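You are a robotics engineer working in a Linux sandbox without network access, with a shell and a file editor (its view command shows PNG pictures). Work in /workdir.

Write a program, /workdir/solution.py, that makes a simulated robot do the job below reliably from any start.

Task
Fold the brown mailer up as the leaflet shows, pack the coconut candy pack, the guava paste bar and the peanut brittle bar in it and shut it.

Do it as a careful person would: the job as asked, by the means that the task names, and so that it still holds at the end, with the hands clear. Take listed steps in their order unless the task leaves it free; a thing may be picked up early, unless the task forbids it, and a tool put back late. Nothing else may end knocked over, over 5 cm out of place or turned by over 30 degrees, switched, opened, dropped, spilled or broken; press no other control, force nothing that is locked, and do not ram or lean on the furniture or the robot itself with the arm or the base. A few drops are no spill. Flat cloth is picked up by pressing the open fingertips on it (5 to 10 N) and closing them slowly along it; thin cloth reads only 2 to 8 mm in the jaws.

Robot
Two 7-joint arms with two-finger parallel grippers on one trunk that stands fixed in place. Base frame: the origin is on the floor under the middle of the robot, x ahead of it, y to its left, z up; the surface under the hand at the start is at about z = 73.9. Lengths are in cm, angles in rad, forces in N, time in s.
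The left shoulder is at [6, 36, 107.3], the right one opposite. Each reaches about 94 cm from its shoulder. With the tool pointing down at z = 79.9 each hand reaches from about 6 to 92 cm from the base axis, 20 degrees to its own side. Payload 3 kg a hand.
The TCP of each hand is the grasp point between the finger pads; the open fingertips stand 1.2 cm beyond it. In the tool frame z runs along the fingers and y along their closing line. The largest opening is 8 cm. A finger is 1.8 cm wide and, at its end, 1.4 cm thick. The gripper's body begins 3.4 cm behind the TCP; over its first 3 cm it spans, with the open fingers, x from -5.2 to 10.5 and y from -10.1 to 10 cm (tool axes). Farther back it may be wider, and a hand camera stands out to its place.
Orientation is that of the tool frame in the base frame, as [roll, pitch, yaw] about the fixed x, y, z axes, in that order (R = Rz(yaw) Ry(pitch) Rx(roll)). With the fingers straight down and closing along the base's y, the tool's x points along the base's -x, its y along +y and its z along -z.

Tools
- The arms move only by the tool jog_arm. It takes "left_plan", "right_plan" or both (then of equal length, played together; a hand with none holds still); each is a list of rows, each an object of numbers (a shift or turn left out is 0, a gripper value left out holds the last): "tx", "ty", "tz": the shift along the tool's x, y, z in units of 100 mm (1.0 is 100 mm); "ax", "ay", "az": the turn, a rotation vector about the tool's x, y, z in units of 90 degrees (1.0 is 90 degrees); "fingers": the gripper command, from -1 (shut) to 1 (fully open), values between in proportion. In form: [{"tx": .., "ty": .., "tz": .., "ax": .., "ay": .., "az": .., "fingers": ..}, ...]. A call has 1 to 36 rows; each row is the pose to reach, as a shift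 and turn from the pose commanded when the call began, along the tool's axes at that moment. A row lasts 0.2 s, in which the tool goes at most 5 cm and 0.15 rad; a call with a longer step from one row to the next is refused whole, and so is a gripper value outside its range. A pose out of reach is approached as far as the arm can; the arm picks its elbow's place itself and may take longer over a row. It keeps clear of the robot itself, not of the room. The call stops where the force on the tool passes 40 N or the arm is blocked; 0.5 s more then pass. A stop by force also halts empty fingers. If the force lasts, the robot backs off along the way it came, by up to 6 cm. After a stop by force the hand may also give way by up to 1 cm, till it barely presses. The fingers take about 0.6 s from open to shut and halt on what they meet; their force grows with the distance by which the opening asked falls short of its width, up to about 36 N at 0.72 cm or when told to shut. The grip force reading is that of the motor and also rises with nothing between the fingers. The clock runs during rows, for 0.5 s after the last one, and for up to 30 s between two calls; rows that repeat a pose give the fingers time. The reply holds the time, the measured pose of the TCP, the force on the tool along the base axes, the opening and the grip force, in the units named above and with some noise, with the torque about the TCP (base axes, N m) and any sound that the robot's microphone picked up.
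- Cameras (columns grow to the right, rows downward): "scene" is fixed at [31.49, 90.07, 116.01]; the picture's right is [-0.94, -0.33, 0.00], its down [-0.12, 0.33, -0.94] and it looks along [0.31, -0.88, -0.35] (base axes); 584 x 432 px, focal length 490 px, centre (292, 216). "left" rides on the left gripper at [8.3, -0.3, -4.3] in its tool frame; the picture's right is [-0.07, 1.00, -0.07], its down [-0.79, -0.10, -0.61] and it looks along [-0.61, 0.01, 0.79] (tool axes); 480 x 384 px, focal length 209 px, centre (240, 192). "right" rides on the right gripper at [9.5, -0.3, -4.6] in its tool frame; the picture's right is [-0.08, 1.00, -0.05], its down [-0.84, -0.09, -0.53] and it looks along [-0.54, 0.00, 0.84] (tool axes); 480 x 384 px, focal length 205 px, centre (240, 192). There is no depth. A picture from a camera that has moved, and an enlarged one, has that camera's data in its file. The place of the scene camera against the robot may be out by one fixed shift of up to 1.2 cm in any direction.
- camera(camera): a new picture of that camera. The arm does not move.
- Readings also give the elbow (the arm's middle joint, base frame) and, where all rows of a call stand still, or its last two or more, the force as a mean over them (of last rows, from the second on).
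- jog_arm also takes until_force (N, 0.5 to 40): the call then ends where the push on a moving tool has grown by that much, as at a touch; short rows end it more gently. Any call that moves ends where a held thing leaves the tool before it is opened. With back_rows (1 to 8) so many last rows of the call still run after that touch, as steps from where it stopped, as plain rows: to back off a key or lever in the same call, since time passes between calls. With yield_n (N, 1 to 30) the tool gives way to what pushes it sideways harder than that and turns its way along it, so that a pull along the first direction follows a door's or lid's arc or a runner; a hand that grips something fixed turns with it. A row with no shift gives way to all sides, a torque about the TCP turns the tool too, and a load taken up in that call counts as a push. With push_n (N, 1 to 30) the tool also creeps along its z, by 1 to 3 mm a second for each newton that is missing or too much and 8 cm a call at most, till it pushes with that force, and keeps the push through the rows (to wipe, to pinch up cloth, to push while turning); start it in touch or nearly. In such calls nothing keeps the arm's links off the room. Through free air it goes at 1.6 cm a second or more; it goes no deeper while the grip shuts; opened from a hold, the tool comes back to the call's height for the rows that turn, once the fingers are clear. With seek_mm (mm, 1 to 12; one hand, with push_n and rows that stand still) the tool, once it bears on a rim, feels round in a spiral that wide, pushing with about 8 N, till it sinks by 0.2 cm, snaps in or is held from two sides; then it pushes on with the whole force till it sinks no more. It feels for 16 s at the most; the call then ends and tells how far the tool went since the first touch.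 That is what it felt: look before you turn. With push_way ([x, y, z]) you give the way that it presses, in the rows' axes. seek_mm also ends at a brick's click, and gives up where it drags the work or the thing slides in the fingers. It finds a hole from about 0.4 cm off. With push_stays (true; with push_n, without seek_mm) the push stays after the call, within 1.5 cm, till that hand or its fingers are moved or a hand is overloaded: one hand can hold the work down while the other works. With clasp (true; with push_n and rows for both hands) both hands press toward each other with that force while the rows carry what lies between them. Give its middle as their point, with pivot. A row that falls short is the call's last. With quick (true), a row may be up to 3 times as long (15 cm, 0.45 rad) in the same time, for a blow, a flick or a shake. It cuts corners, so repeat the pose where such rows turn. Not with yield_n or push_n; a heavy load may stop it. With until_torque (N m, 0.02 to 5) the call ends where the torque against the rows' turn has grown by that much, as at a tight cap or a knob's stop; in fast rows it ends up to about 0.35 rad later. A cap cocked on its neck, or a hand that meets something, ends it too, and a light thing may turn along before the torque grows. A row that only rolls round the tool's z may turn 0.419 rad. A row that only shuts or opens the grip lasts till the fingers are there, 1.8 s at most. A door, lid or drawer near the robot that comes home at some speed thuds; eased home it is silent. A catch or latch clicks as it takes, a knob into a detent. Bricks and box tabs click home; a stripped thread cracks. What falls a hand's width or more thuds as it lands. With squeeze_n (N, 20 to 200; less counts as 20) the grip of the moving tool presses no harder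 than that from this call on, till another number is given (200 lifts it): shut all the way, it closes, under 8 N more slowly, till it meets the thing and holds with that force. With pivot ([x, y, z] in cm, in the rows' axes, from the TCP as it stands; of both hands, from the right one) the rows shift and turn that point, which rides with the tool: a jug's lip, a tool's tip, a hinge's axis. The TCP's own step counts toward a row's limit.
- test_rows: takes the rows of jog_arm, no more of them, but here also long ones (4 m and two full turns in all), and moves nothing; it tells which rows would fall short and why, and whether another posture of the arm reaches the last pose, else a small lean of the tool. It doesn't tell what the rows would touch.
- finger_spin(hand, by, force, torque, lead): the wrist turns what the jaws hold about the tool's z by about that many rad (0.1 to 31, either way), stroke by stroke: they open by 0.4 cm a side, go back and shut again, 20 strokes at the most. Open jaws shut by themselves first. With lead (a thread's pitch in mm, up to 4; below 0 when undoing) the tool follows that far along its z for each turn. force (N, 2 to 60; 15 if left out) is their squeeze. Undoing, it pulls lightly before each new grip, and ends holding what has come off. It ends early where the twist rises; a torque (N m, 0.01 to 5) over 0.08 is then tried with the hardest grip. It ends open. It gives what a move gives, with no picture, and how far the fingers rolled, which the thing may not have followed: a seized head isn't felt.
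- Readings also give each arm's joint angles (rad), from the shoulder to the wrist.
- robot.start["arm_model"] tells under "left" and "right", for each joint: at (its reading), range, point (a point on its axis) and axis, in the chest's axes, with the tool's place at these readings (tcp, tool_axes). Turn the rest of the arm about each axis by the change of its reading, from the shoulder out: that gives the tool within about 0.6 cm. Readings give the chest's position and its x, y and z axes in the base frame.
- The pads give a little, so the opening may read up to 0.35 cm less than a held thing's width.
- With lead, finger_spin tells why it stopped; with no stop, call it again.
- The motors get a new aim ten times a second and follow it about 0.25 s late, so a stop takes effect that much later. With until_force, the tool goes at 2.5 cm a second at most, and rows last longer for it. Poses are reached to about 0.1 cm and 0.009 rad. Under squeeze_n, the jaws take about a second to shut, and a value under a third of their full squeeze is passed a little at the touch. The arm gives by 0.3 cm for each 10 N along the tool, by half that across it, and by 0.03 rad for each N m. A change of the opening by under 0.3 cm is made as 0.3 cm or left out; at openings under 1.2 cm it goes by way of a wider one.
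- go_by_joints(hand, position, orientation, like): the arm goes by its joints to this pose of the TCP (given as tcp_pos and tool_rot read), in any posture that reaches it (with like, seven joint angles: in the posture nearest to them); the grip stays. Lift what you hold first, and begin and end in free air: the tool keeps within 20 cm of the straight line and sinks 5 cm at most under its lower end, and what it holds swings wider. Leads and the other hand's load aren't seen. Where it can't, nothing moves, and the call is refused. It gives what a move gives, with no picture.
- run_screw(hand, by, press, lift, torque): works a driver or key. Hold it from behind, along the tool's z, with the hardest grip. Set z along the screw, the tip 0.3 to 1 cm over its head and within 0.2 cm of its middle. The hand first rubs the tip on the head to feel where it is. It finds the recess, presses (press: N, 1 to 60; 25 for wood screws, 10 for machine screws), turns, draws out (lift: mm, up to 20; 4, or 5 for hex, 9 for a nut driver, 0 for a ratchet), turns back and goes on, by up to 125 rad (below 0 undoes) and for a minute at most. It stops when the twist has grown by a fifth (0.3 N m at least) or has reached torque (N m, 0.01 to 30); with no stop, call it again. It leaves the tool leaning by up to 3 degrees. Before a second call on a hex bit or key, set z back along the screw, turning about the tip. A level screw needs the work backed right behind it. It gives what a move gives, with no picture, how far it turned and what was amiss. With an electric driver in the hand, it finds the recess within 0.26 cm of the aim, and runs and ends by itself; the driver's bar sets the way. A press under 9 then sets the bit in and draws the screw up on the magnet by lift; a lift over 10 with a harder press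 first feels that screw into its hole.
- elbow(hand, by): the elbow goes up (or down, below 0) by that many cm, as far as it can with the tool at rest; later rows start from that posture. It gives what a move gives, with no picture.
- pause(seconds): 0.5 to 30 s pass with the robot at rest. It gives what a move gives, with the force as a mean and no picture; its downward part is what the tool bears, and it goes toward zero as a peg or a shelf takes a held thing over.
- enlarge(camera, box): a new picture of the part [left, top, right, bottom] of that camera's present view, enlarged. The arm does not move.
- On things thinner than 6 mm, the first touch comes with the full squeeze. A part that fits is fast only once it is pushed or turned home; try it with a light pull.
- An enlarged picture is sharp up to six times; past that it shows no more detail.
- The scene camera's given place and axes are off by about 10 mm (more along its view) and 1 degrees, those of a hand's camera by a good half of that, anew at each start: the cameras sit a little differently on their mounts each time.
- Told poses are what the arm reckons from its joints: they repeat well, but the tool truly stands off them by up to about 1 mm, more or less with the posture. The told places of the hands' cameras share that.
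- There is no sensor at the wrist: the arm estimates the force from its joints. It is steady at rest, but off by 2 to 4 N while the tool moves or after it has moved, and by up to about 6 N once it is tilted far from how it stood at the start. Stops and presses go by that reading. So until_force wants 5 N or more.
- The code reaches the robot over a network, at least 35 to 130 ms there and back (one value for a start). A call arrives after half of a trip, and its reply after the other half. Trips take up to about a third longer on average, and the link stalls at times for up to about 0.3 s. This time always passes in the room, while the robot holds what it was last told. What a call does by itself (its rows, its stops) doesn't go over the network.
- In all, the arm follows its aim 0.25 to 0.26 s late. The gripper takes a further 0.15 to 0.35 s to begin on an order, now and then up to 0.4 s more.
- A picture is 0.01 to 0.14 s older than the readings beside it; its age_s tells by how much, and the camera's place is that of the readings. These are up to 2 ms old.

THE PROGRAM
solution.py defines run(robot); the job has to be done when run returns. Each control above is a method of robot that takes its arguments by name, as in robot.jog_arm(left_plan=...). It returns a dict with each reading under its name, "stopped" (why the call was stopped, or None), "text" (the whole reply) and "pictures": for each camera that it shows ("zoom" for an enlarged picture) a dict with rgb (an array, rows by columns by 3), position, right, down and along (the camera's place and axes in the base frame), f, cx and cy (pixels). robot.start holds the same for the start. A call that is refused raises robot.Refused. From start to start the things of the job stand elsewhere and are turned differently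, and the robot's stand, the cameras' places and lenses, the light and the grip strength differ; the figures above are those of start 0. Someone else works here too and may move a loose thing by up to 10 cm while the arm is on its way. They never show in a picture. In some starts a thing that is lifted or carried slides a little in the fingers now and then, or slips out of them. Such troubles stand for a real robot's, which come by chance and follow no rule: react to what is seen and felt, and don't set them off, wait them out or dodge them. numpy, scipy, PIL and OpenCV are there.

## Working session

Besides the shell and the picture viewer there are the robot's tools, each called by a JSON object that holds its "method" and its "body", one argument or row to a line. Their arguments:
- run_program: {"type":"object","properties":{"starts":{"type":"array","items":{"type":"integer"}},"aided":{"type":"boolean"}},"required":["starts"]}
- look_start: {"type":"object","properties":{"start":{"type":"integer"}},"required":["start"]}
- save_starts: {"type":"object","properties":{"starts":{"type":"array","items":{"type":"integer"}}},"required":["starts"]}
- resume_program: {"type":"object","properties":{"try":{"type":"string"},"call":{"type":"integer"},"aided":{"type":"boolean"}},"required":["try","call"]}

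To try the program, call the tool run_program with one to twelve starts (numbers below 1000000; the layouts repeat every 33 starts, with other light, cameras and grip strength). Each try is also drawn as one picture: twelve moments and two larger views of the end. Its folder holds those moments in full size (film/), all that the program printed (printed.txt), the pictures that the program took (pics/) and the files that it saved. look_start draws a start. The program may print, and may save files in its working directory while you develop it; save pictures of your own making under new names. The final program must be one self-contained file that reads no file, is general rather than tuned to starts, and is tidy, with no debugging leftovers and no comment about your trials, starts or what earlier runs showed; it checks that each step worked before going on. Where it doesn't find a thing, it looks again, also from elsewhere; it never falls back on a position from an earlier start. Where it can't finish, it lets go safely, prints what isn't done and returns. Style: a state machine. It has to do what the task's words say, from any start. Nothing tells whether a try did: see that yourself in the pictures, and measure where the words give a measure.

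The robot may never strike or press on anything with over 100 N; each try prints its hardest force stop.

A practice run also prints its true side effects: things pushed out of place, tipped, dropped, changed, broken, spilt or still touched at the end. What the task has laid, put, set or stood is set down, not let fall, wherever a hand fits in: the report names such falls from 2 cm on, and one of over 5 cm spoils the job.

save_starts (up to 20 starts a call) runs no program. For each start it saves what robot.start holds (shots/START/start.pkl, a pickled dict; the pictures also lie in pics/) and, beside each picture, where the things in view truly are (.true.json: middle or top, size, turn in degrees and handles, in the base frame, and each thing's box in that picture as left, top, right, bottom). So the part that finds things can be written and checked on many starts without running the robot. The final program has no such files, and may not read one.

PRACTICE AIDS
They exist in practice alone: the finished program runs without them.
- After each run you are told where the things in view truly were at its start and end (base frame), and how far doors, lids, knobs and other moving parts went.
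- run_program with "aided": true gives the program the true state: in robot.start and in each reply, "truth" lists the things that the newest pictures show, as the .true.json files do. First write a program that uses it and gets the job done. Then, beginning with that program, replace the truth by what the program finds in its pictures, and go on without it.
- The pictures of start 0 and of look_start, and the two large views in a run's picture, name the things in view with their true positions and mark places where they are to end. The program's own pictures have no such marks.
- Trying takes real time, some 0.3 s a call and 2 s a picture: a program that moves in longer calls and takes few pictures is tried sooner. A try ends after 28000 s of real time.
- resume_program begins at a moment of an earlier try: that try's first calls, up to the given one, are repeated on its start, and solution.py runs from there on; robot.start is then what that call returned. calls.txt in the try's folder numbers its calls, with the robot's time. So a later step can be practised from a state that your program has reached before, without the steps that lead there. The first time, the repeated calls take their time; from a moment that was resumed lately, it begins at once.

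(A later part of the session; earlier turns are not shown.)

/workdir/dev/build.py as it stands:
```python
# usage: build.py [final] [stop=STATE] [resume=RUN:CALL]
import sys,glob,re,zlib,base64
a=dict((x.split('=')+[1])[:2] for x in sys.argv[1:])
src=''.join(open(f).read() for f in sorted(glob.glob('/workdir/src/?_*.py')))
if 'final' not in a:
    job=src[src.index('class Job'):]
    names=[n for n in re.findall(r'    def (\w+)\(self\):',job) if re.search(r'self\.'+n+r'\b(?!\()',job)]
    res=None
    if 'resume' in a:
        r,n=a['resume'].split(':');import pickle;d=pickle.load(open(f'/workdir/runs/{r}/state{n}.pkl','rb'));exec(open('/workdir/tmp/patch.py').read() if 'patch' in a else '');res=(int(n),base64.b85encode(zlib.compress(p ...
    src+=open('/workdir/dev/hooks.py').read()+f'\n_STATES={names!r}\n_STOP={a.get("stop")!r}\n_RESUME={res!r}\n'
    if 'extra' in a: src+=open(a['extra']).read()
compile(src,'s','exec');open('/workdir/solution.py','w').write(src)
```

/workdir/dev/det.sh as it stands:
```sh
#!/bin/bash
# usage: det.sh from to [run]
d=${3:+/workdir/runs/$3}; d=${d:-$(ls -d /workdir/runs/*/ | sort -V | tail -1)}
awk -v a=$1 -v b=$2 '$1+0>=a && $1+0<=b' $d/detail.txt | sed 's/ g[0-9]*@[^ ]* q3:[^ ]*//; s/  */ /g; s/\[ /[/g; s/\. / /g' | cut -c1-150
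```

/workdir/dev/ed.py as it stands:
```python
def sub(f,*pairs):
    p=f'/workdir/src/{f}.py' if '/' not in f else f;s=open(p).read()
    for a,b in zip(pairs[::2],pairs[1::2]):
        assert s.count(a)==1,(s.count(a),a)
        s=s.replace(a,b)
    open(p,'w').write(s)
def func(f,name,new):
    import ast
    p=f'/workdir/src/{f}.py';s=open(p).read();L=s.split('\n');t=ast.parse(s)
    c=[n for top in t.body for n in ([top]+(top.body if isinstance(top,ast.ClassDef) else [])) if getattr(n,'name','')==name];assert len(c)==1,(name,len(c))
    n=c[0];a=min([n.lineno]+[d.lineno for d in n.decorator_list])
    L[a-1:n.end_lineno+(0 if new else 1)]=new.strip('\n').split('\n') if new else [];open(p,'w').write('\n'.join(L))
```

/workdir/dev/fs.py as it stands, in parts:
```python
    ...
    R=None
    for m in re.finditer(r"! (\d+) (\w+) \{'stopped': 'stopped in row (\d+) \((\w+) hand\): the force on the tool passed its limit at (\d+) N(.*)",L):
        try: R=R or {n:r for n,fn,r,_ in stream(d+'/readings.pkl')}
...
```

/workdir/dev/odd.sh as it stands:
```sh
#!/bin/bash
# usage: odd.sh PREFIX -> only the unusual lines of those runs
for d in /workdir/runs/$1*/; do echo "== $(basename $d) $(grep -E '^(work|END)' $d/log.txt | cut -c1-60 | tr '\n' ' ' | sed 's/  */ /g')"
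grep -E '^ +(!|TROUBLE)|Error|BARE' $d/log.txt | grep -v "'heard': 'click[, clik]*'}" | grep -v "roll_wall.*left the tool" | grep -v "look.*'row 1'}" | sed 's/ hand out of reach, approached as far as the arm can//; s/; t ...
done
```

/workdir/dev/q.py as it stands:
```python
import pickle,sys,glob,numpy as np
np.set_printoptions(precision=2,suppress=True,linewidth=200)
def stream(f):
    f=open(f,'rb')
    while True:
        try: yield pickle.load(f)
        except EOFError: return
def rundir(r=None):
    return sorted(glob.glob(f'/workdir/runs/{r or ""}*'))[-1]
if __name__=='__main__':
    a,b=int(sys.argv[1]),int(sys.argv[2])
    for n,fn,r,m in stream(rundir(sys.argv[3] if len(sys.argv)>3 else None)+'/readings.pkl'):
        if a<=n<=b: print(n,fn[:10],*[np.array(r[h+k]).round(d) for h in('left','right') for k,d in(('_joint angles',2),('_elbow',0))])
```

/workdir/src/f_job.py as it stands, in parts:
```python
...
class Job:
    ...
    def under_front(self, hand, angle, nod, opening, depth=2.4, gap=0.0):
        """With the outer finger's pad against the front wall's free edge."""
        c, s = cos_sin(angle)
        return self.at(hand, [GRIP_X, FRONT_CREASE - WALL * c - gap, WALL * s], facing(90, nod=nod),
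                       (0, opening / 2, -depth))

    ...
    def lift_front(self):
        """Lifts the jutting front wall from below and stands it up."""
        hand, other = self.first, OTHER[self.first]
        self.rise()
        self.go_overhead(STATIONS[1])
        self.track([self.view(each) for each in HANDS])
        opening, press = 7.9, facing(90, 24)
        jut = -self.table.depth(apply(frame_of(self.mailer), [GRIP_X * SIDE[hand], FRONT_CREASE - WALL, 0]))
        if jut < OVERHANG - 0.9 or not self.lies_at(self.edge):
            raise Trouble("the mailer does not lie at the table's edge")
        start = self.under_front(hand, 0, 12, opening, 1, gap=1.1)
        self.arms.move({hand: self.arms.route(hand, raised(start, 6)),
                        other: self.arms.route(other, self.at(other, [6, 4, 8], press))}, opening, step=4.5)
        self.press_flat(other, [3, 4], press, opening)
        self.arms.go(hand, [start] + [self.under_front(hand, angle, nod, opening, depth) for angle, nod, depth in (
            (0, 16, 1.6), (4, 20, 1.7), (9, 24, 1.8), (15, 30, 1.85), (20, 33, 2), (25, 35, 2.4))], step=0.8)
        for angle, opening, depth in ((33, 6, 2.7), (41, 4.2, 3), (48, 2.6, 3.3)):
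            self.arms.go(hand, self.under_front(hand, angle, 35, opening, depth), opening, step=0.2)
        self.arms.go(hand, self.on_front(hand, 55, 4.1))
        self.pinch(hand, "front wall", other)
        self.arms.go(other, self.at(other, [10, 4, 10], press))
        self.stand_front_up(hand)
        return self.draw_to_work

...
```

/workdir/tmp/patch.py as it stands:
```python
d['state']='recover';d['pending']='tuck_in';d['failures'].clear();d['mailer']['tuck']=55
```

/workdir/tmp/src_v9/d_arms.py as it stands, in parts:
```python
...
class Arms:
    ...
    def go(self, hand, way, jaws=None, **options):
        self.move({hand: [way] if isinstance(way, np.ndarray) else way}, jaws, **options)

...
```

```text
truly, at the start (base frame, cm): brown mailer middle [35.0, -21.0, 73.3], turned -123.0 degrees; coconut candy pack middle [49.5, 17.2, 73.9]; brown mailer inside top [35.3, -21.2, 73.4], turned -123.0 degrees; guava paste bar middle [23.7, -63.7, 74.0], turned -35.0 degrees; peanut brittle bar middle [49.5, -49.2, 73.9], turned 168.0 degrees; brown mailer left inner wall middle [46.9, -2.9, 73.3], turned to 0.0 degrees (shut 90.0, open 0.0); brown mailer left wall top middle [44.7, -6.2, 73.3], turned to 0.0 degrees (shut 90.0, open 0.0); brown mailer left outer wall middle [42.5, -9.7, 73.3], turned to -0.0 degrees (shut 90.0, open 0.0); brown mailer left back ear middle [49.3, -16.1, 73.3], turned to 0.0 degrees (shut 90.0, open 0.0); brown mailer left front ear middle [33.9, -5.9, 73.3], turned to -0.0 degrees (shut 90.0, open 0.0); brown mailer left lid wing middle [56.8, -21.6, 73.3], turned to 0.0 degrees (shut 90.0, open 0.0); brown mailer right lid wing middle [44.2, -40.8, 73.3], turned to 0.0 degrees (shut 90.0, open 0.0); brown mailer back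 wall middle [42.9, -26.2, 73.3], turned to -0.0 degrees (shut 90.0, open 0.0); brown mailer right back ear middle [36.1, -36.2, 73.3], turned to 0.0 degrees (shut 90.0, open 0.0); brown mailer front wall middle [27.2, -15.9, 73.3], turned to -0.0 degrees (shut 90.0, open 0.0); brown mailer right inner wall middle [23.1, -39.2, 73.3], turned to 0.0 degrees (shut 90.0, open 0.0)
truly, at the end (base frame, cm): brown mailer right wall top middle [41.1, -11.5, 80.8], turned to 89.0 degrees (shut 90.0, open 0.0); brown mailer left wall top middle [41.0, 7.5, 80.8], turned to 88.7 degrees (shut 90.0, open 0.0); brown mailer left lid wing middle [41.2, 6.4, 77.8], turned to 95.7 degrees (shut 90.0, open 0.0); brown mailer right inner wall middle [41.1, -11.1, 77.1], turned to 90.5 degrees (shut 90.0, open 0.0); brown mailer left outer wall middle [41.0, 7.9, 77.1], turned to 89.6 degrees (shut 90.0, open 0.0); brown mailer left inner wall middle [41.0, 7.2, 77.1], turned to 90.8 degrees (shut 90.0, open 0.0); brown mailer lid middle [41.1, -2.0, 80.6], turned to 90.9 degrees (shut 90.0, open 0.0); brown mailer tuck flap middle [35.7, -2.0, 77.0], turned to 88.8 degrees (shut 90.0, open 0.0); brown mailer front wall middle [35.4, -2.0, 77.0], turned to 89.3 degrees (shut 90.0, open 0.0); brown mailer back wall middle [46.6, -1.9, 77.0], turned to 91.0 degrees (shut 90.0, open 0.0)
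truly, parts that move: brown mailer left inner wall turns from 90 (shut) to 0 (open) degrees: 0 at the start, 0 to 112.1 on the way, 90.8 at the end; brown mailer left wall top turns from 90 (shut) to 0 (open) degrees: 0 at the start, 0 to 99.5 on the way, 88.7 at the end; brown mailer left outer wall turns from 90 (shut) to 0 (open) degrees: -0 at the start, -1.4 to 90.3 on the way, 89.6 at the end; brown mailer left back ear turns from 90 (shut) to 0 (open) degrees: 0 at the start, -70.8 to 152.1 on the way, 89.5 at the end; brown mailer left front ear turns from 90 (shut) to 0 (open) degrees: -0 at the start, -0 to 149.2 on the way, 89.5 at the end; brown mailer left lid wing turns from 90 (shut) to 0 (open) degrees: 0 at the start, 0 to 163.3 on the way, 95.7 at the end; brown mailer right lid wing turns from 90 (shut) to 0 (open) degrees: 0 at the start, 0 to 163.7 on the way, 96.2 at the end; brown mailer back wall turns from 90 (shut) to 0 (open) degrees: -0 at the start, -0 to 160.2 on the way, 91 at the end
The mailer is packed and shut.

start 76: the program ran to its end; ended at 888 s after 443 calls; force stops 1, the hardest at 40 N; side effects: none; picture: runs/128_start76/film.png
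truly, at the start (base frame, cm): brown mailer middle [54.1, 15.5, 75.1], turned -104.0 degrees; coconut candy pack middle [50.1, -36.5, 75.8]; brown mailer inside top [54.5, 15.4, 75.2], turned -104.0 degrees; guava paste bar middle [29.1, 56.6, 75.7], turned -137.0 degrees; peanut brittle bar middle [52.4, -14.5, 75.7], turned 43.0 degrees; brown mailer left wall top middle [58.5, 32.7, 75.1], turned to 0.0 degrees (shut 90.0, open 0.0); brown mailer left inner wall middle [59.5, 36.5, 75.1], turned to 0.0 degrees (shut 90.0, open 0.0); brown mailer left outer wall middle [57.5, 28.7, 75.1], turned to -0.0 degrees (shut 90.0, open 0.0); brown mailer left front ear middle [48.1, 29.5, 75.1], turned to -0.0 degrees (shut 90.0, open 0.0); brown mailer left back ear middle [66.1, 24.9, 75.1], turned to 0.0 degrees (shut 90.0, open 0.0); leaflet middle [72.7, 54.5, 88.2], turned -73.0 degrees; brown mailer front wall middle [45.0, 17.9, 75.1], turned to 0.0 degrees (shut 90.0, open 0.0); brown mailer back wall middle [63.2, 13.2, 75.1], turned to -0.0 degrees (shut 90.0, open 0.0); brown mailer left lid wing middle [75.0, 22.0, 75.1], turned to 0.0 degrees (shut 90.0, open 0.0); brown mailer right lid wing middle [69.2, -0.2, 75.1], turned to 0.0 degrees (shut 90.0, open 0.0); brown mailer right inner wall middle [48.7, -5.5, 75.1], turned to 0.0 degrees (shut 90.0, open 0.0)
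truly, at the end (base frame, cm): brown mailer right wall top middle [46.3, -11.7, 82.6], turned to 88.2 degrees (shut 90.0, open 0.0); brown mailer left wall top middle [46.5, 7.3, 82.6], turned to 89.5 degrees (shut 90.0, open 0.0); brown mailer left lid wing middle [46.7, 6.2, 79.6], turned to 95.9 degrees (shut 90.0, open 0.0); brown mailer right outer wall middle [46.3, -12.0, 78.8], turned to 89.6 degrees (shut 90.0, open 0.0); brown mailer right inner wall middle [46.3, -11.3, 78.9], turned to 91.2 degrees (shut 90.0, open 0.0); brown mailer left outer wall middle [46.5, 7.7, 78.8], turned to 89.6 degrees (shut 90.0, open 0.0); brown mailer left inner wall middle [46.5, 7.0, 78.9], turned to 89.9 degrees (shut 90.0, open 0.0); brown mailer lid middle [46.5, -2.2, 82.4], turned to 90.4 degrees (shut 90.0, open 0.0); brown mailer tuck flap middle [41.0, -2.1, 78.9], turned to 89.3 degrees (shut 90.0, open 0.0); brown mailer front wall middle [40.7, -2.1, 78.8], turned to 89.3 degrees (shut 90.0, open 0.0); brown mailer back wall middle [52.0, -2.2, 78.8], turned to 91.0 degrees (shut 90.0, open 0.0)
truly, parts that move: brown mailer left wall top turns from 90 (shut) to 0 (open) degrees: 0 at the start, 0 to 99.6 on the way, 89.5 at the end; brown mailer left inner wall turns from 90 (shut) to 0 (open) degrees: 0 at the start, 0 to 98.3 on the way, 89.9 at the end; brown mailer left outer wall turns from 90 (shut) to 0 (open) degrees: -0 at the start, -1.9 to 90.3 on the way, 89.6 at the end; brown mailer left front ear turns from 90 (shut) to 0 (open) degrees: -0 at the start, -0 to 150.8 on the way, 89.5 at the end; brown mailer left back ear turns from 90 (shut) to 0 (open) degrees: 0 at the start, -70.1 to 154.8 on the way, 89.5 at the end; brown mailer front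 wall turns from 90 (shut) to 0 (open) degrees: 0 at the start, -42.6 to 90.5 on the way, 89.3 at the end; brown mailer back wall turns from 90 (shut) to 0 (open) degrees: -0 at the start, -0 to 160 on the way, 91 at the end; brown mailer left lid wing turns from 90 (shut) to 0 (open) degrees: 0 at the start, 0 to 163.3 on the way, 95.9 at the end
pack_sweet: stopped in row 12 (left hand): the held thing left the tool; the commanded pose is now the measured one
pack_sweet: stopped in row 19 (right hand): the held thing left the tool; the commanded pose is now the measured one
The mailer is packed and shut.

start 101: the program ran to its end; ended at 851 s after 407 calls; force stops 0; side effects: none; picture: runs/128_start101/film.png
truly, at the start (base frame, cm): brown mailer middle [53.7, 5.8, 74.1], turned -59.0 degrees; coconut candy pack middle [78.4, -11.3, 74.8]; brown mailer inside top [54.1, 6.0, 74.2], turned -59.0 degrees; guava paste bar middle [39.3, 49.9, 74.8], turned 11.0 degrees; peanut brittle bar middle [62.1, -26.4, 74.8], turned -173.0 degrees; brown mailer left back ear middle [55.4, 20.9, 74.1], turned to 0.0 degrees (shut 90.0, open 0.0); brown mailer left wall top middle [44.6, 21.0, 74.1], turned to 0.0 degrees (shut 90.0, open 0.0); brown mailer left inner wall middle [42.5, 24.4, 74.1], turned to 0.0 degrees (shut 90.0, open 0.0); brown mailer left outer wall middle [46.7, 17.5, 74.1], turned to -0.0 degrees (shut 90.0, open 0.0); brown mailer left lid wing middle [63.7, 25.3, 74.1], turned to 0.0 degrees (shut 90.0, open 0.0); brown mailer right inner wall middle [65.0, -12.7, 74.1], turned to 0.0 degrees (shut 90.0, open 0.0); brown mailer left front ear middle [39.6, 11.3, 74.1], turned to -0.0 degrees (shut 90.0, open 0.0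); brown mailer right wall top middle [62.9, -9.3, 74.1], turned to 0.0 degrees (shut 90.0, open 0.0); brown mailer back wall middle [61.8, 10.7, 74.1], turned to -0.0 degrees (shut 90.0, open 0.0); brown mailer right outer wall middle [60.8, -5.8, 74.1], turned to -0.0 degrees (shut 90.0, open 0.0); brown mailer lid middle [69.7, 15.5, 74.1], turned to -0.0 degrees (shut 90.0, open 0.0)
truly, at the end (base frame, cm): brown mailer right wall top middle [43.2, -13.6, 81.6], turned to 88.5 degrees (shut 90.0, open 0.0); brown mailer left wall top middle [43.1, 5.5, 81.6], turned to 88.1 degrees (shut 90.0, open 0.0); brown mailer left lid wing middle [43.3, 4.3, 78.7], turned to 96.6 degrees (shut 90.0, open 0.0); brown mailer right outer wall middle [43.2, -13.9, 77.8], turned to 89.6 degrees (shut 90.0, open 0.0); brown mailer right inner wall middle [43.2, -13.2, 77.9], turned to 90.9 degrees (shut 90.0, open 0.0); brown mailer left outer wall middle [43.1, 5.8, 77.8], turned to 89.6 degrees (shut 90.0, open 0.0); brown mailer left inner wall middle [43.1, 5.1, 77.9], turned to 91.3 degrees (shut 90.0, open 0.0); brown mailer lid middle [43.2, -4.1, 81.4], turned to 90.3 degrees (shut 90.0, open 0.0); brown mailer front wall middle [37.5, -4.1, 77.8], turned to 89.3 degrees (shut 90.0, open 0.0); brown mailer back wall middle [48.7, -4.0, 77.8], turned to 91.0 degrees (shut 90.0, open 0.0)
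truly, parts that move: brown mailer left back ear turns from 90 (shut) to 0 (open) degrees: 0 at the start, -69.6 to 157 on the way, 89.5 at the end; brown mailer left wall top turns from 90 (shut) to 0 (open) degrees: 0 at the start, -0.2 to 89.5 on the way, 88.1 at the end; brown mailer left inner wall turns from 90 (shut) to 0 (open) degrees: 0 at the start, 0 to 102.3 on the way, 91.3 at the end; brown mailer left outer wall turns from 90 (shut) to 0 (open) degrees: -0 at the start, -0.4 to 90.4 on the way, 89.6 at the end; brown mailer left lid wing turns from 90 (shut) to 0 (open) degrees: 0 at the start, -0.2 to 164.9 on the way, 96.6 at the end; brown mailer right inner wall turns from 90 (shut) to 0 (open) degrees: 0 at the start, 0 to 111.3 on the way, 90.9 at the end; brown mailer left front ear turns from 90 (shut) to 0 (open) degrees: -0 at the start, -0 to 151.3 on the way, 89.5 at the end; brown mailer right wall top turns from 90 (shut) to 0 (open) degrees: 0 at the start, 0 to 99.6 on the way, 88.5 at the end
The mailer is packed and shut.

start 72: the program ran to its end; ended at 820 s after 400 calls; force stops 0; side effects: none; picture: runs/128_start72/film.png
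truly, at the start (base frame, cm): brown mailer middle [41.4, -2.8, 74.3], turned -110.0 degrees; coconut candy pack middle [46.5, 42.3, 75.0]; brown mailer inside top [41.8, -3.0, 74.5], turned -110.0 degrees; guava paste bar middle [44.9, -30.5, 75.0], turned -99.0 degrees; peanut brittle bar middle [66.4, -28.1, 75.0], turned 175.0 degrees; brown mailer left wall top middle [47.5, 13.8, 74.3], turned to 0.0 degrees (shut 90.0, open 0.0); brown mailer left inner wall middle [48.9, 17.5, 74.3], turned to 0.0 degrees (shut 90.0, open 0.0); brown mailer left outer wall middle [46.1, 9.9, 74.3], turned to -0.0 degrees (shut 90.0, open 0.0); brown mailer left back ear middle [54.2, 5.2, 74.3], turned to 0.0 degrees (shut 90.0, open 0.0); brown mailer left front ear middle [36.9, 11.7, 74.3], turned to -0.0 degrees (shut 90.0, open 0.0); brown mailer left lid wing middle [62.8, 1.5, 74.3], turned to 0.0 degrees (shut 90.0, open 0.0); brown mailer back wall middle [50.2, -6.1, 74.3], turned to -0.0 degrees (shut 90.0, open 0.0); brown mailer right lid wing middle [54.8, -20.0, 74.3], turned to 0.0 degrees (shut 90.0, open 0.0); brown mailer front wall middle [32.6, 0.4, 74.3], turned to 0.0 degrees (shut 90.0, open 0.0); leaflet middle [80.6, 20.7, 87.4], turned -89.0 degrees; brown mailer lid middle [58.9, -9.3, 74.3], turned to -0.0 degrees (shut 90.0, open 0.0)
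truly, at the end (base frame, cm): brown mailer right wall top middle [43.8, -11.5, 81.8], turned to 89.7 degrees (shut 90.0, open 0.0); brown mailer left wall top middle [43.9, 7.6, 81.8], turned to 88.5 degrees (shut 90.0, open 0.0); brown mailer left lid wing middle [44.1, 6.4, 78.9], turned to 96.3 degrees (shut 90.0, open 0.0); brown mailer right inner wall middle [43.8, -11.1, 78.1], turned to 89.8 degrees (shut 90.0, open 0.0); brown mailer left outer wall middle [43.9, 7.9, 78.1], turned to 89.6 degrees (shut 90.0, open 0.0); brown mailer left inner wall middle [43.9, 7.2, 78.1], turned to 91.0 degrees (shut 90.0, open 0.0); brown mailer lid middle [43.9, -1.9, 81.6], turned to 90.8 degrees (shut 90.0, open 0.0); brown mailer front wall middle [38.2, -1.9, 78.0], turned to 89.3 degrees (shut 90.0, open 0.0); brown mailer back wall middle [49.5, -2.0, 78.1], turned to 91.0 degrees (shut 90.0, open 0.0)
truly, parts that move: brown mailer left wall top turns from 90 (shut) to 0 (open) degrees: 0 at the start, 0 to 99.4 on the way, 88.5 at the end; brown mailer left inner wall turns from 90 (shut) to 0 (open) degrees: 0 at the start, 0 to 107.4 on the way, 91 at the end; brown mailer left outer wall turns from 90 (shut) to 0 (open) degrees: -0 at the start, -1.7 to 90.3 on the way, 89.6 at the end; brown mailer left back ear turns from 90 (shut) to 0 (open) degrees: 0 at the start, -71.5 to 155 on the way, 89.5 at the end; brown mailer left front ear turns from 90 (shut) to 0 (open) degrees: -0 at the start, -0 to 150.6 on the way, 89.5 at the end; brown mailer left lid wing turns from 90 (shut) to 0 (open) degrees: 0 at the start, 0 to 164.2 on the way, 96.3 at the end; brown mailer back wall turns from 90 (shut) to 0 (open) degrees: -0 at the start, -0 to 160.4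 on the way, 91 at the end; brown mailer right lid wing turns from 90 (shut) to 0 (open) degrees: 0 at the start, 0 to 164.5 on the way, 96.7 at the end
The mailer is packed and shut.

start 83: the program ran to its end; ended at 830 s after 399 calls; force stops 0; side effects: none; picture: runs/128_start83/film.png
truly, at the start (base frame, cm): brown mailer middle [48.7, 5.5, 74.4], turned -120.0 degrees; coconut candy pack middle [52.6, 39.7, 75.1]; brown mailer inside top [49.1, 5.3, 74.5], turned -120.0 degrees; guava paste bar middle [43.0, -27.0, 75.1], turned 180.0 degrees; peanut brittle bar middle [65.1, -22.8, 75.0], turned -80.0 degrees; brown mailer left inner wall middle [59.6, 24.2, 74.4], turned to 0.0 degrees (shut 90.0, open 0.0); brown mailer right lid wing middle [59.0, -13.8, 74.4], turned to 0.0 degrees (shut 90.0, open 0.0); brown mailer left wall top middle [57.6, 20.8, 74.4], turned to 0.0 degrees (shut 90.0, open 0.0); brown mailer left outer wall middle [55.6, 17.2, 74.4], turned to -0.0 degrees (shut 90.0, open 0.0); brown mailer right back ear middle [50.7, -9.6, 74.4], turned to 0.0 degrees (shut 90.0, open 0.0); brown mailer left back ear middle [62.8, 11.2, 74.4], turned to 0.0 degrees (shut 90.0, open 0.0); brown mailer left front ear middle [46.8, 20.5, 74.4], turned to -0.0 degrees (shut 90.0, open 0.0); brown mailer lid middle [64.9, -3.9, 74.4], turned to -0.0 degrees (shut 90.0, open 0.0); brown mailer tuck flap middle [72.5, -8.4, 74.4], turned to -0.0 degrees (shut 90.0, open 0.0); brown mailer back wall middle [56.9, 0.7, 74.4], turned to -0.0 degrees (shut 90.0, open 0.0); brown mailer left lid wing middle [70.6, 6.1, 74.4], turned to 0.0 degrees (shut 90.0, open 0.0)
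truly, at the end (base frame, cm): brown mailer right wall top middle [46.7, -10.9, 81.9], turned to 87.8 degrees (shut 90.0, open 0.0); brown mailer left wall top middle [46.7, 8.1, 81.9], turned to 89.9 degrees (shut 90.0, open 0.0); brown mailer left lid wing middle [46.9, 7.0, 78.9], turned to 95.7 degrees (shut 90.0, open 0.0); brown mailer right inner wall middle [46.7, -10.5, 78.2], turned to 91.7 degrees (shut 90.0, open 0.0); brown mailer left outer wall middle [46.7, 8.5, 78.2], turned to 89.6 degrees (shut 90.0, open 0.0); brown mailer left inner wall middle [46.7, 7.8, 78.2], turned to 89.6 degrees (shut 90.0, open 0.0); brown mailer lid middle [46.7, -1.4, 81.7], turned to 90.8 degrees (shut 90.0, open 0.0); brown mailer tuck flap middle [41.3, -1.4, 78.1], turned to 88.9 degrees (shut 90.0, open 0.0); brown mailer front wall middle [41.0, -1.4, 78.1], turned to 89.3 degrees (shut 90.0, open 0.0); brown mailer back wall middle [52.3, -1.4, 78.2], turned to 91.0 degrees (shut 90.0, open 0.0)
truly, parts that move: brown mailer left inner wall turns from 90 (shut) to 0 (open) degrees: 0 at the start, 0 to 99.4 on the way, 89.6 at the end; brown mailer right lid wing turns from 90 (shut) to 0 (open) degrees: 0 at the start, 0 to 164 on the way, 96.5 at the end; brown mailer left wall top turns from 90 (shut) to 0 (open) degrees: 0 at the start, 0 to 99.6 on the way, 89.9 at the end; brown mailer left outer wall turns from 90 (shut) to 0 (open) degrees: -0 at the start, -1.6 to 90.3 on the way, 89.6 at the end; brown mailer right back ear turns from 90 (shut) to 0 (open) degrees: 0 at the start, -69.3 to 153.6 on the way, 89.5 at the end; brown mailer left back ear turns from 90 (shut) to 0 (open) degrees: 0 at the start, -69.3 to 154.2 on the way, 89.5 at the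 end; brown mailer left front ear turns from 90 (shut) to 0 (open) degrees: -0 at the start, -0 to 148.4 on the way, 89.5 at the end; brown mailer lid turns from 90 (shut) to 0 (open) degrees: -0 at the start, -86.4 to 90.8 on the way, 90.8 at the end
The mailer is packed and shut.

start 59: the program ran to its end; ended at 935 s after 464 calls; force stops 1, the hardest at 40 N; side effects: none; picture: runs/128_start59/film.png
truly, at the start (base frame, cm): brown mailer middle [54.3, -10.6, 74.5], turned 126.0 degrees; coconut candy pack middle [46.6, -52.5, 75.2]; brown mailer inside top [54.0, -10.9, 74.7], turned 126.0 degrees; guava paste bar middle [21.7, -60.8, 75.2], turned -123.0 degrees; peanut brittle bar middle [48.5, 18.6, 75.2], turned 136.0 degrees; leaflet middle [88.5, 5.0, 87.6], turned -97.0 degrees; brown mailer left lid wing middle [46.1, -30.9, 74.5], turned to 0.0 degrees (shut 90.0, open 0.0); brown mailer front wall middle [61.9, -5.1, 74.5], turned to 0.0 degrees (shut 90.0, open 0.0); brown mailer right front ear middle [54.7, 4.5, 74.5], turned to -0.0 degrees (shut 90.0, open 0.0); brown mailer left back ear middle [53.9, -25.8, 74.5], turned to 0.0 degrees (shut 90.0, open 0.0); brown mailer tuck flap middle [32.1, -26.9, 74.5], turned to -0.0 degrees (shut 90.0, open 0.0); brown mailer lid middle [39.2, -21.6, 74.5], turned to -0.0 degrees (shut 90.0, open 0.0); brown mailer left front ear middle [68.9, -14.9, 74.5], turned to -0.0 degrees (shut 90.0, open 0.0); brown mailer right outer wall middle [46.3, 0.3, 74.5], turned to -0.0 degrees (shut 90.0, open 0.0); brown mailer back wall middle [46.7, -16.2, 74.5], turned to -0.0 degrees (shut 90.0, open 0.0); brown mailer left wall top middle [64.7, -24.9, 74.5], turned to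 0.0 degrees (shut 90.0, open 0.0)
truly, at the end (base frame, cm): brown mailer right wall top middle [45.7, -11.6, 82.0], turned to 87.7 degrees (shut 90.0, open 0.0); brown mailer left wall top middle [45.5, 7.4, 82.0], turned to 88.3 degrees (shut 90.0, open 0.0); brown mailer right inner wall middle [45.7, -11.2, 78.4], turned to 91.7 degrees (shut 90.0, open 0.0); brown mailer left lid wing middle [45.7, 6.4, 79.0], turned to 94.3 degrees (shut 90.0, open 0.0); brown mailer left outer wall middle [45.4, 7.7, 78.3], turned to 89.6 degrees (shut 90.0, open 0.0); brown mailer left inner wall middle [45.5, 7.0, 78.4], turned to 91.1 degrees (shut 90.0, open 0.0); brown mailer lid middle [45.6, -2.1, 81.8], turned to 91.4 degrees (shut 90.0, open 0.0); brown mailer front wall middle [39.9, -2.2, 78.3], turned to 89.3 degrees (shut 90.0, open 0.0); brown mailer back wall middle [51.1, -2.0, 78.3], turned to 91.0 degrees (shut 90.0, open 0.0)
truly, parts that move: brown mailer left lid wing turns from 90 (shut) to 0 (open) degrees: 0 at the start, 0 to 165.9 on the way, 94.3 at the end; brown mailer front wall turns from 90 (shut) to 0 (open) degrees: 0 at the start, -42.9 to 90.6 on the way, 89.3 at the end; brown mailer right front ear turns from 90 (shut) to 0 (open) degrees: -0 at the start, -0 to 149.1 on the way, 89.5 at the end; brown mailer left back ear turns from 90 (shut) to 0 (open) degrees: 0 at the start, -71.3 to 152.1 on the way, 89.5 at the end; brown mailer tuck flap turns from 90 (shut) to 0 (open) degrees: -0 at the start, -0 to 114.3 on the way, 88.3 at the end; brown mailer lid turns from 90 (shut) to 0 (open) degrees: -0 at the start, -84.7 to 91.4 on the way, 91.4 at the end; brown mailer left front ear turns from 90 (shut) to 0 (open) degrees: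 -0 at the start, -0 to 150 on the way, 89.5 at the end; brown mailer right outer wall turns from 90 (shut) to 0 (open) degrees: -0 at the start, -0.5 to 90.4 on the way, 89.6 at the end
feel_table: the hands do not agree on the table's height
pack_sweet: stopped in row 5 (right hand): the held thing left the tool; the commanded pose is now the measured one
The mailer is packed and shut.
```

```bash
cd /workdir; bash dev/odd.sh 128 | sed "s/{'stopped': 'stopped//; s/the force on the tool passed its limit//" | grep -v "TROUBLE.*left the tool" | cut -c1-150; grep -A1 "^draw_to_work" runs/128*/log.txt | grep draw_to | cut -c1-120
```

```text
== 128_start101 work [ 43 -4 -90] [ 44.18 -0.5 -90. ] right END #407 t851 real1893 
   ! 53 pick  in row 4 (right hand): the held thing left the tool'}
== 128_start104 work [ 39 -10 -82] [ 38.6 -16.01 -82. ] left END #464 t914 real1970 
   ! 83 lift_front  in row 15 (right hand):  at 40 N'}
   ! 86 lift_front  in row 1 (right hand):  at 40 N'}
   TROUBLE 94 lift_front>pinch the left hand has missed the front wall FW=46
   TROUBLE 118 lift_front the mailer does not lie at the table's edge 
== 128_start105 work [ 46 -2 -90] [ 35.06 -3.5 -90. ] left END #405 t825 real1886 
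   ! 81 lift_front  in row 17 (right hand):  at 40 N'}
   ! 85 lift_front  in row 1 (right hand):  at 71 N'}
   ! 138 set_down  in row 2 (left hand):  at 40 N'}
== 128_start110 work [ 38 -2 -90] [ 35.31 -4.77 -86. ] left END #400 t830 real1861 
== 128_start113 work [ 41 -2 -78] [ 36.86 -2.77 -86. ] left END #413 t883 real2050 TF=89 
   ! 293 pick  in row 4 (right hand): the held thing left the tool'}
   ! 356 fold_wing {'right': 'row 15 (row 15: the arm would meet the other arm; short by 0.4 cm and 0.07 rad)'}
== 128_start59 work [ 46 -2 -90] [ 40.63 -1.5 -90. ] left END #464 t934 real2039 
   ! 11 feel_table  in row 24 (left hand):  at 40 N'}
   TROUBLE 24 feel_table the hands do not agree on the table's height 
   ! 327 pick  in row 5 (right hand): the held thing left the tool'}
== 128_start72 work [ 45 -2 -90] [ 35.08 -3.5 -90. ] left END #400 t820 real1893 
   ! 260 pick  in row 4 (left hand): the held thing left the tool'}
== 128_start76 work [ 46 -2 -90] [ 34.52 -5.5 -90. ] left END #443 t888 real1979 
   ! 82 lift_front  in row 1 (right hand):  at 40 N'}
   ! 283 lay_in  in row 12 (left hand): the held thing left the tool'}
   ! 324 lay_in  in row 19 (right hand): the held thing left the tool'}
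== 128_start82 work [ 38 -2 -90] [ 36.05 -2.77 -86. ] left END #393 t828 real1916 
   ! 68 lift_front  in row 17 (right hand):  at 40 N'}
== 128_start83 work [ 47 -2 -90] [ 48.4 -1.5 -90. ] left END #399 t830 real1902 
== 128_start84 work [ 46 -2 -86] [ 32.64 -5.5 -90. ] left END #417 t847 real1928 
   ! 131 set_down  in row 2 (left hand):  at 40 N'}
   ! 256 pick  in row 4 (right hand): the held thing left the tool'}
   ! 280 lay_in  in row 7 (left hand): the held thing left the tool'}
== 128_start86 work [ 42 -2 -90] [ 36.67 -18.01 -82. ] left END #403 t842 real1891 
   ! 55 pick  in row 3 (left hand): the held thing left the tool'}
runs/128_start101/log.txt:draw_to_work #91 t152 BW=3 FW=86 [0.15 0.16 0.3 0.3 t3] {'press_flat': 20, 'lift_front': 18, '
runs/128_start104/log.txt:draw_to_work #152 t241 BW=4 FW=85 [0.15 -0.06 0.4 -0.1 t4] {'gap': (17.0, 138), 'press_flat': 
runs/128_start105/log.txt:draw_to_work #94 t147 FW=88 LOW=2 [-0.34 0.30 0.4 0.1 t3] {'press_flat': 21, 'lift_front': 27,
runs/128_start110/log.txt:draw_to_work #90 t144 BW=2 FW=86 [-0.13 0.19 0.2 -0.0 t2] {'press_flat': 24, 'lift_front': 22,
runs/128_start113/log.txt:draw_to_work #76 t132 BW=4 FW=85 [-0.12 0.33 0.3 0.3 t4] {'press_flat': 18, 'lift_front': 18, 
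runs/128_start59/log.txt:draw_to_work #139 t237 BW=2 FW=87 [-0.17 0.21 0.2 -0.0 t2] {'press_flat': 20, 'lift_front': 20,
runs/128_start72/log.txt:draw_to_work #90 t144 BW=3 FW=85 [-0.16 0.20 0.3 -0.1 t3] {'press_flat': 23, 'lift_front': 23, 
runs/128_start76/log.txt:draw_to_work #92 t158 BW=3 FW=86 [-0.20 0.14 0.3 0.1 t3] {'press_flat': 21, 'lift_front': 26, '
runs/128_start82/log.txt:draw_to_work #79 t140 BW=3 FW=86 [-0.23 0.10 0.3 -0.2 t3] {'press_flat': 24, 'lift_front': 26, 
runs/128_start83/log.txt:draw_to_work #90 t147 BW=2 FW=86 [-0.38 0.19 0.2 -0.0 t2] {'press_flat': 16, 'lift_front': 16, 
runs/128_start84/log.txt:draw_to_work #87 t150 BW=3 FW=86 [-0.24 0.12 0.4 0.1 t3] {'press_flat': 23, 'lift_front': 22, '
runs/128_start86/log.txt:draw_to_work #93 t153 FW=88 [-0.26 -0.18 0.1 -0.7 t1] {'press_flat': 21, 'lift_front': 18, 'pin
```

```bash
cd /workdir && bash dev/det.sh 75 93 128_start105; python3 dev/q.py 80 86 128_start105 | sed -n '1p;6p'; echo; bash dev/det.sh 80 94 128_start104;  python3 dev/q.py 82 82 128_start104; echo; bash dev/det.sh 78 86 128_start72; python3 dev/q.py 80 80 128_start72; bash dev/det.sh 135 140 128_start105; python3 dev/q.py 138 138 128_start105
```

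```text
75 lift_front L[-7.5 -10.3 5.8]F[0 1 1]w7.98 R[6 4.2 7.9]F[0 1 -1]w8.01 [-0.03 -0.15 -0.1 0.0]
76 press_flat lF[0 1 0] R[2.2 4.2 0.9]F[1 1 -1]w8.01 [-0.03 -0.16 -0.1 0.0]
77 press_flat lF[0 1 0] R[2.2 4.1 0.6]F[0 1 1]w8.01 [-0.00 -0.16 -0.1 0.0]
78 press_flat lF[0 2 0] R[2.2 4.1 0.6]F[-1 3 9]w7.98 [-0.00 -0.16 -0.1 0.0]
79 press_flat lF[0 1 0] R[2.3 4.1 0.6]F[1 2 4]w7.98 [0.03 -0.18 -0.1 0.1]
80 press_flat lF[0 1 0] R[2.2 4.1 0.6]F[0 2 21]w7.98 [0.03 -0.18 -0.1 0.1]
81 lift_front L[-7.5 -8.7 2.8]F[0 -1 -2]w7.98 rF[1 3 3] FW=12 [0.13 0.01 0.0 -1.1 t1]
82 lift_front lF[1 -1 -1] R[2.3 4.2 0.6]F[5 2 26]w7.98 [0.08 0.06 -0.1 -1.4]
83 lift_front L[-7.5 -8.1 3.5]F[0 -10 -2]w8.01 rF[4 3 25] FW=20 [0.07 0.10 -0.1 -1.7]
84 lift_front L[-7.6 -8.3 3.6]F[-4 -11 0]w6.1 rF[4 6 24] FW=26 [0.06 0.32 -0.1 -2.6]
85 lift_front L[-7.7 -8.4 3.6]F[0 0 -1]w4.23 rF[0 2 2] FW=28 [0.25 0.75 0.0 -4.5]
86 lift_front lF[-1 -2 -1] R[2.4 4.4 0.6]F[7 3 25]w7.98 [0.29 0.87 -0.1 -5.2]
87 lift_front L[-7.5 -7.9 3.7]F[-2 -5 -1]w4.23 rF[7 4 26] FW=31 [0.29 0.87 -0.1 -5.2]
88 lift_front L[-7.4 -7.8 3.6]F[0 -4 -1]w2.69 rF[7 4 26] FW=37 [0.29 0.89 -0.1 -5.2]
89 lift_front L[-7.5 -8 3.5]F[0 -2 -2]w2.69 rF[7 4 25] FW=35 [0.28 0.89 -0.1 -5.2]
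90 pinch L[-7.4 -8 3.5]F[1 -4 -1]w1.32 rF[7 4 26] FW=41 [0.28 0.89 -0.1 -5.2]
91 pinch L[-7.4 -7.8 3.8]F[0 4 4]w0.48 rF[6 3 26] FW=46 [0.26 0.86 -0.1 -5.1]
92 pinch lF[0 2 9] R[2.2 4.2 2.9]F[0 1 -2]w8.01 LBE=1 LOW=2 [0.06 1.05 0.2 -3.1 t2]
93 lift_front lF[0 3 8] R[10 4 9.9]F[0 1 -1]w8.01 [0.05 1.07 0.2 -2.8 t2]
80 press_flat [ 0.89  0.14  0.02  2.76 -1.02  0.2   0.32] [ 14.  26. 137.] [-0.15  0.7   0.9   2.47  1.25 -0.19 -2.27] [ 31. -33. 128.]
85 lift_front [ 1.24  0.24 -0.18  2.67 -1.76  0.47  1.18] [ 13.  22. 136.] [-0.11  0.66  0.86  2.47  1.26 -0.15 -2.25] [ 30. -32. 129.]

80 press_flat lF[-1 0 -1] R[2.1 4 0.7]F[-1 0 11]w7.98 [0.10 -0.06 0.0 -0.1]
81 press_flat lF[-1 0 -1] R[2.1 4 0.7]F[0 2 2]w8.0 [0.10 -0.06 0.0 -0.1]
82 press_flat lF[0 0 -1] R[2.1 4 0.6]F[-1 -2 24]w8.0 [0.10 -0.06 0.0 -0.1]
83 lift_front L[-7.4 -8.9 1.3]F[-2 -1 0]w8.0 rF[-1 1 2] [0.18 0.36 0.0 -1.5]
84 lift_front lF[-1 1 0] R[2.1 4.1 0.6]F[0 -2 26]w8.0 [0.17 0.45 0.0 -1.7]
85 lift_front L[-7.6 -8.2 3.5]F[-3 -11 -2]w8.0 rF[0 5 24] FW=14 [0.21 0.79 0.0 -2.6]
86 lift_front L[-7.6 -8.2 3.5]F[-2 -3 -3]w6.06 rF[0 4 9] FW=18 [0.27 1.02 0.1 -3.9 t1]
87 lift_front lF[-1 -2 -3] R[2.2 4.4 0.6]F[1 9 26]w7.94 FW=20 [0.27 1.01 0.0 -3.9]
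88 lift_front L[-7.5 -8.1 3.6]F[-3 -4 -2]w6.1 rF[1 9 26] FW=22 [0.27 1.01 0.0 -3.9]
89 lift_front L[-7.5 -7.9 3.7]F[-2 -5 0]w4.29 rF[1 9 25] FW=31 [0.28 1.04 0.0 -4.1]
90 lift_front L[-7.4 -7.7 3.6]F[-1 -4 -2]w2.66 rF[1 9 26] FW=37 [0.28 1.04 0.0 -4.1]
91 lift_front L[-7.5 -8 3.4]F[-1 1 -2]w2.62 rF[1 9 26] FW=35 [0.28 1.04 0.0 -4.1]
92 pinch L[-7.5 -8 3.5]F[-2 -2 -3]w1.33 rF[1 9 26] FW=41 [0.28 1.04 0.0 -4.1]
93 pinch L[-7.4 -7.9 3.7]F[-2 0 2]w0.54 rF[1 8 26] FW=45 [0.28 1.03 0.0 -4.1]
94 pinch lF[-2 1 4] R[2 3.9 2.8]F[0 2 2]w8.0 [0.15 1.20 0.1 -2.6 t1]
82 press_flat [ 1.39  0.35 -0.23  2.4  -0.35  0.36  0.04] [ 11.  18. 134.] [-0.14  0.42  0.57  2.58  1.13  0.2  -2.41] [ 26. -34. 133.]

78 press_flat lF[-2 1 -1] R[2.2 4.1 0.6]F[1 -1 10]w7.99 [-0.01 -0.06 -0.1 0.0]
79 press_flat lF[-2 1 -1] R[2.2 4.1 0.6]F[1 0 2]w7.99 [-0.01 -0.06 -0.1 0.0]
80 press_flat lF[-2 1 -1] R[2.2 4.1 0.6]F[2 -3 23]w7.99 [-0.01 -0.06 -0.1 0.0]
81 lift_front L[-7.4 -7.8 3.4]F[-1 -4 -4]w7.99 rF[2 3 22] FW=21 [-0.02 0.23 -0.1 -0.9]
82 lift_front L[-7.4 -7.9 3.5]F[0 -3 -4]w6.08 rF[2 3 21] FW=28 [-0.02 0.23 -0.1 -0.9]
83 lift_front L[-7.4 -7.9 3.6]F[-1 -3 -3]w4.28 rF[2 3 22] FW=36 [-0.02 0.23 -0.1 -0.9]
84 lift_front L[-7.4 -7.8 3.5]F[0 -4 -2]w2.66 rF[2 3 21] FW=43 [-0.02 0.23 -0.1 -0.9]
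85 lift_front L[-7.4 -8 3.4]F[0 -1 -3]w2.65 rF[2 3 21] FW=41 [-0.02 0.23 -0.1 -0.9]
86 pinch L[-7.4 -8.1 3.4]F[0 -3 -2]w1.33 rF[2 3 21] FW=47 [-0.02 0.23 -0.1 -0.9]
80 press_flat [ 1.25  0.14 -0.31  2.78 -0.91  0.16  0.25] [ 12.  25. 137.] [-0.16  0.68  0.89  2.52  1.01 -0.19 -2.03] [ 31. -34. 129.]
135 pinch lF[1 -1 3] R[21.4 -0.2 2.7]F[1 1 -1]w5.99 [0.07 -0.05 -0.1 -0.3]
136 take_front lF[1 -1 2] R[24.1 -4 14 ]F[1 0 -1]w4.0 [0.10 -0.07 -0.1 -0.5]
137 stand_front_up L[-7.5 -5.7 5.2]F[1 -2 0]w0.25 rF[1 0 -1] BW=92 FW=88 [0.00 -0.11 0.0 -0.1 t1]
138 set_down L[-7.5 -5.7 5 ]F[0 -1 1]w0.25 rF[1 1 0] [0.00 -0.04 -0.1 -0.3]
139 set_down L[-7.6 -5.8 4.9]F[0 -1 1]w0.25 rF[1 0 0] FW=90 [-0.10 -0.13 -0.1 -0.3]
140 set_down L[-7.6 -5.7 4.9]F[-3 -4 12]w0.25 rF[1 0 0] [-0.10 -0.13 -0.1 -0.3]
138 set_down [ 0.06  0.37  0.57  2.5  -0.58  0.38 -0.43] [ 24.  30. 134.] [ 0.24 -0.17  0.04  2.81  0.02  0.5  -0.8 ] [  9. -35. 140.]
```

```bash
cd /workdir && python3 - <<'EOF'
import sys; sys.path.insert(0,'/workdir/dev')
from ed import *
sub('f_job','''        self.arms.go(hand, [start] + [self.under_front(hand, angle, nod, opening, depth) for angle, nod, depth in (
            (0, 16, 1.6), (4, 20, 1.7), (9, 24, 1.8), (15, 30, 1.85), (20, 33, 2), (25, 35, 2.4))], step=0.8)
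        for angle, opening, depth in ((33, 6, 2.7), (41, 4.2, 3), (48, 2.6, 3.3)):
''','''        self.arms.go(hand, start, step=0.8)
        self.arms.go(hand, [self.under_front(hand, angle, nod, opening, depth) for angle, nod, depth in (
            (0, 16, 1.6), (7, 23, 1.6), (14, 30, 1.6), (22, 35, 1.6), (31, 35, 1.7), (40, 35, 2))], step=0.3)
        for angle, opening, depth in ((46, 6, 2.6), (48, 4.2, 3), (48, 2.6, 3.3)):
''')
EOF
python3 dev/build.py stop=draw_to_work
```

```text
(no output)
```

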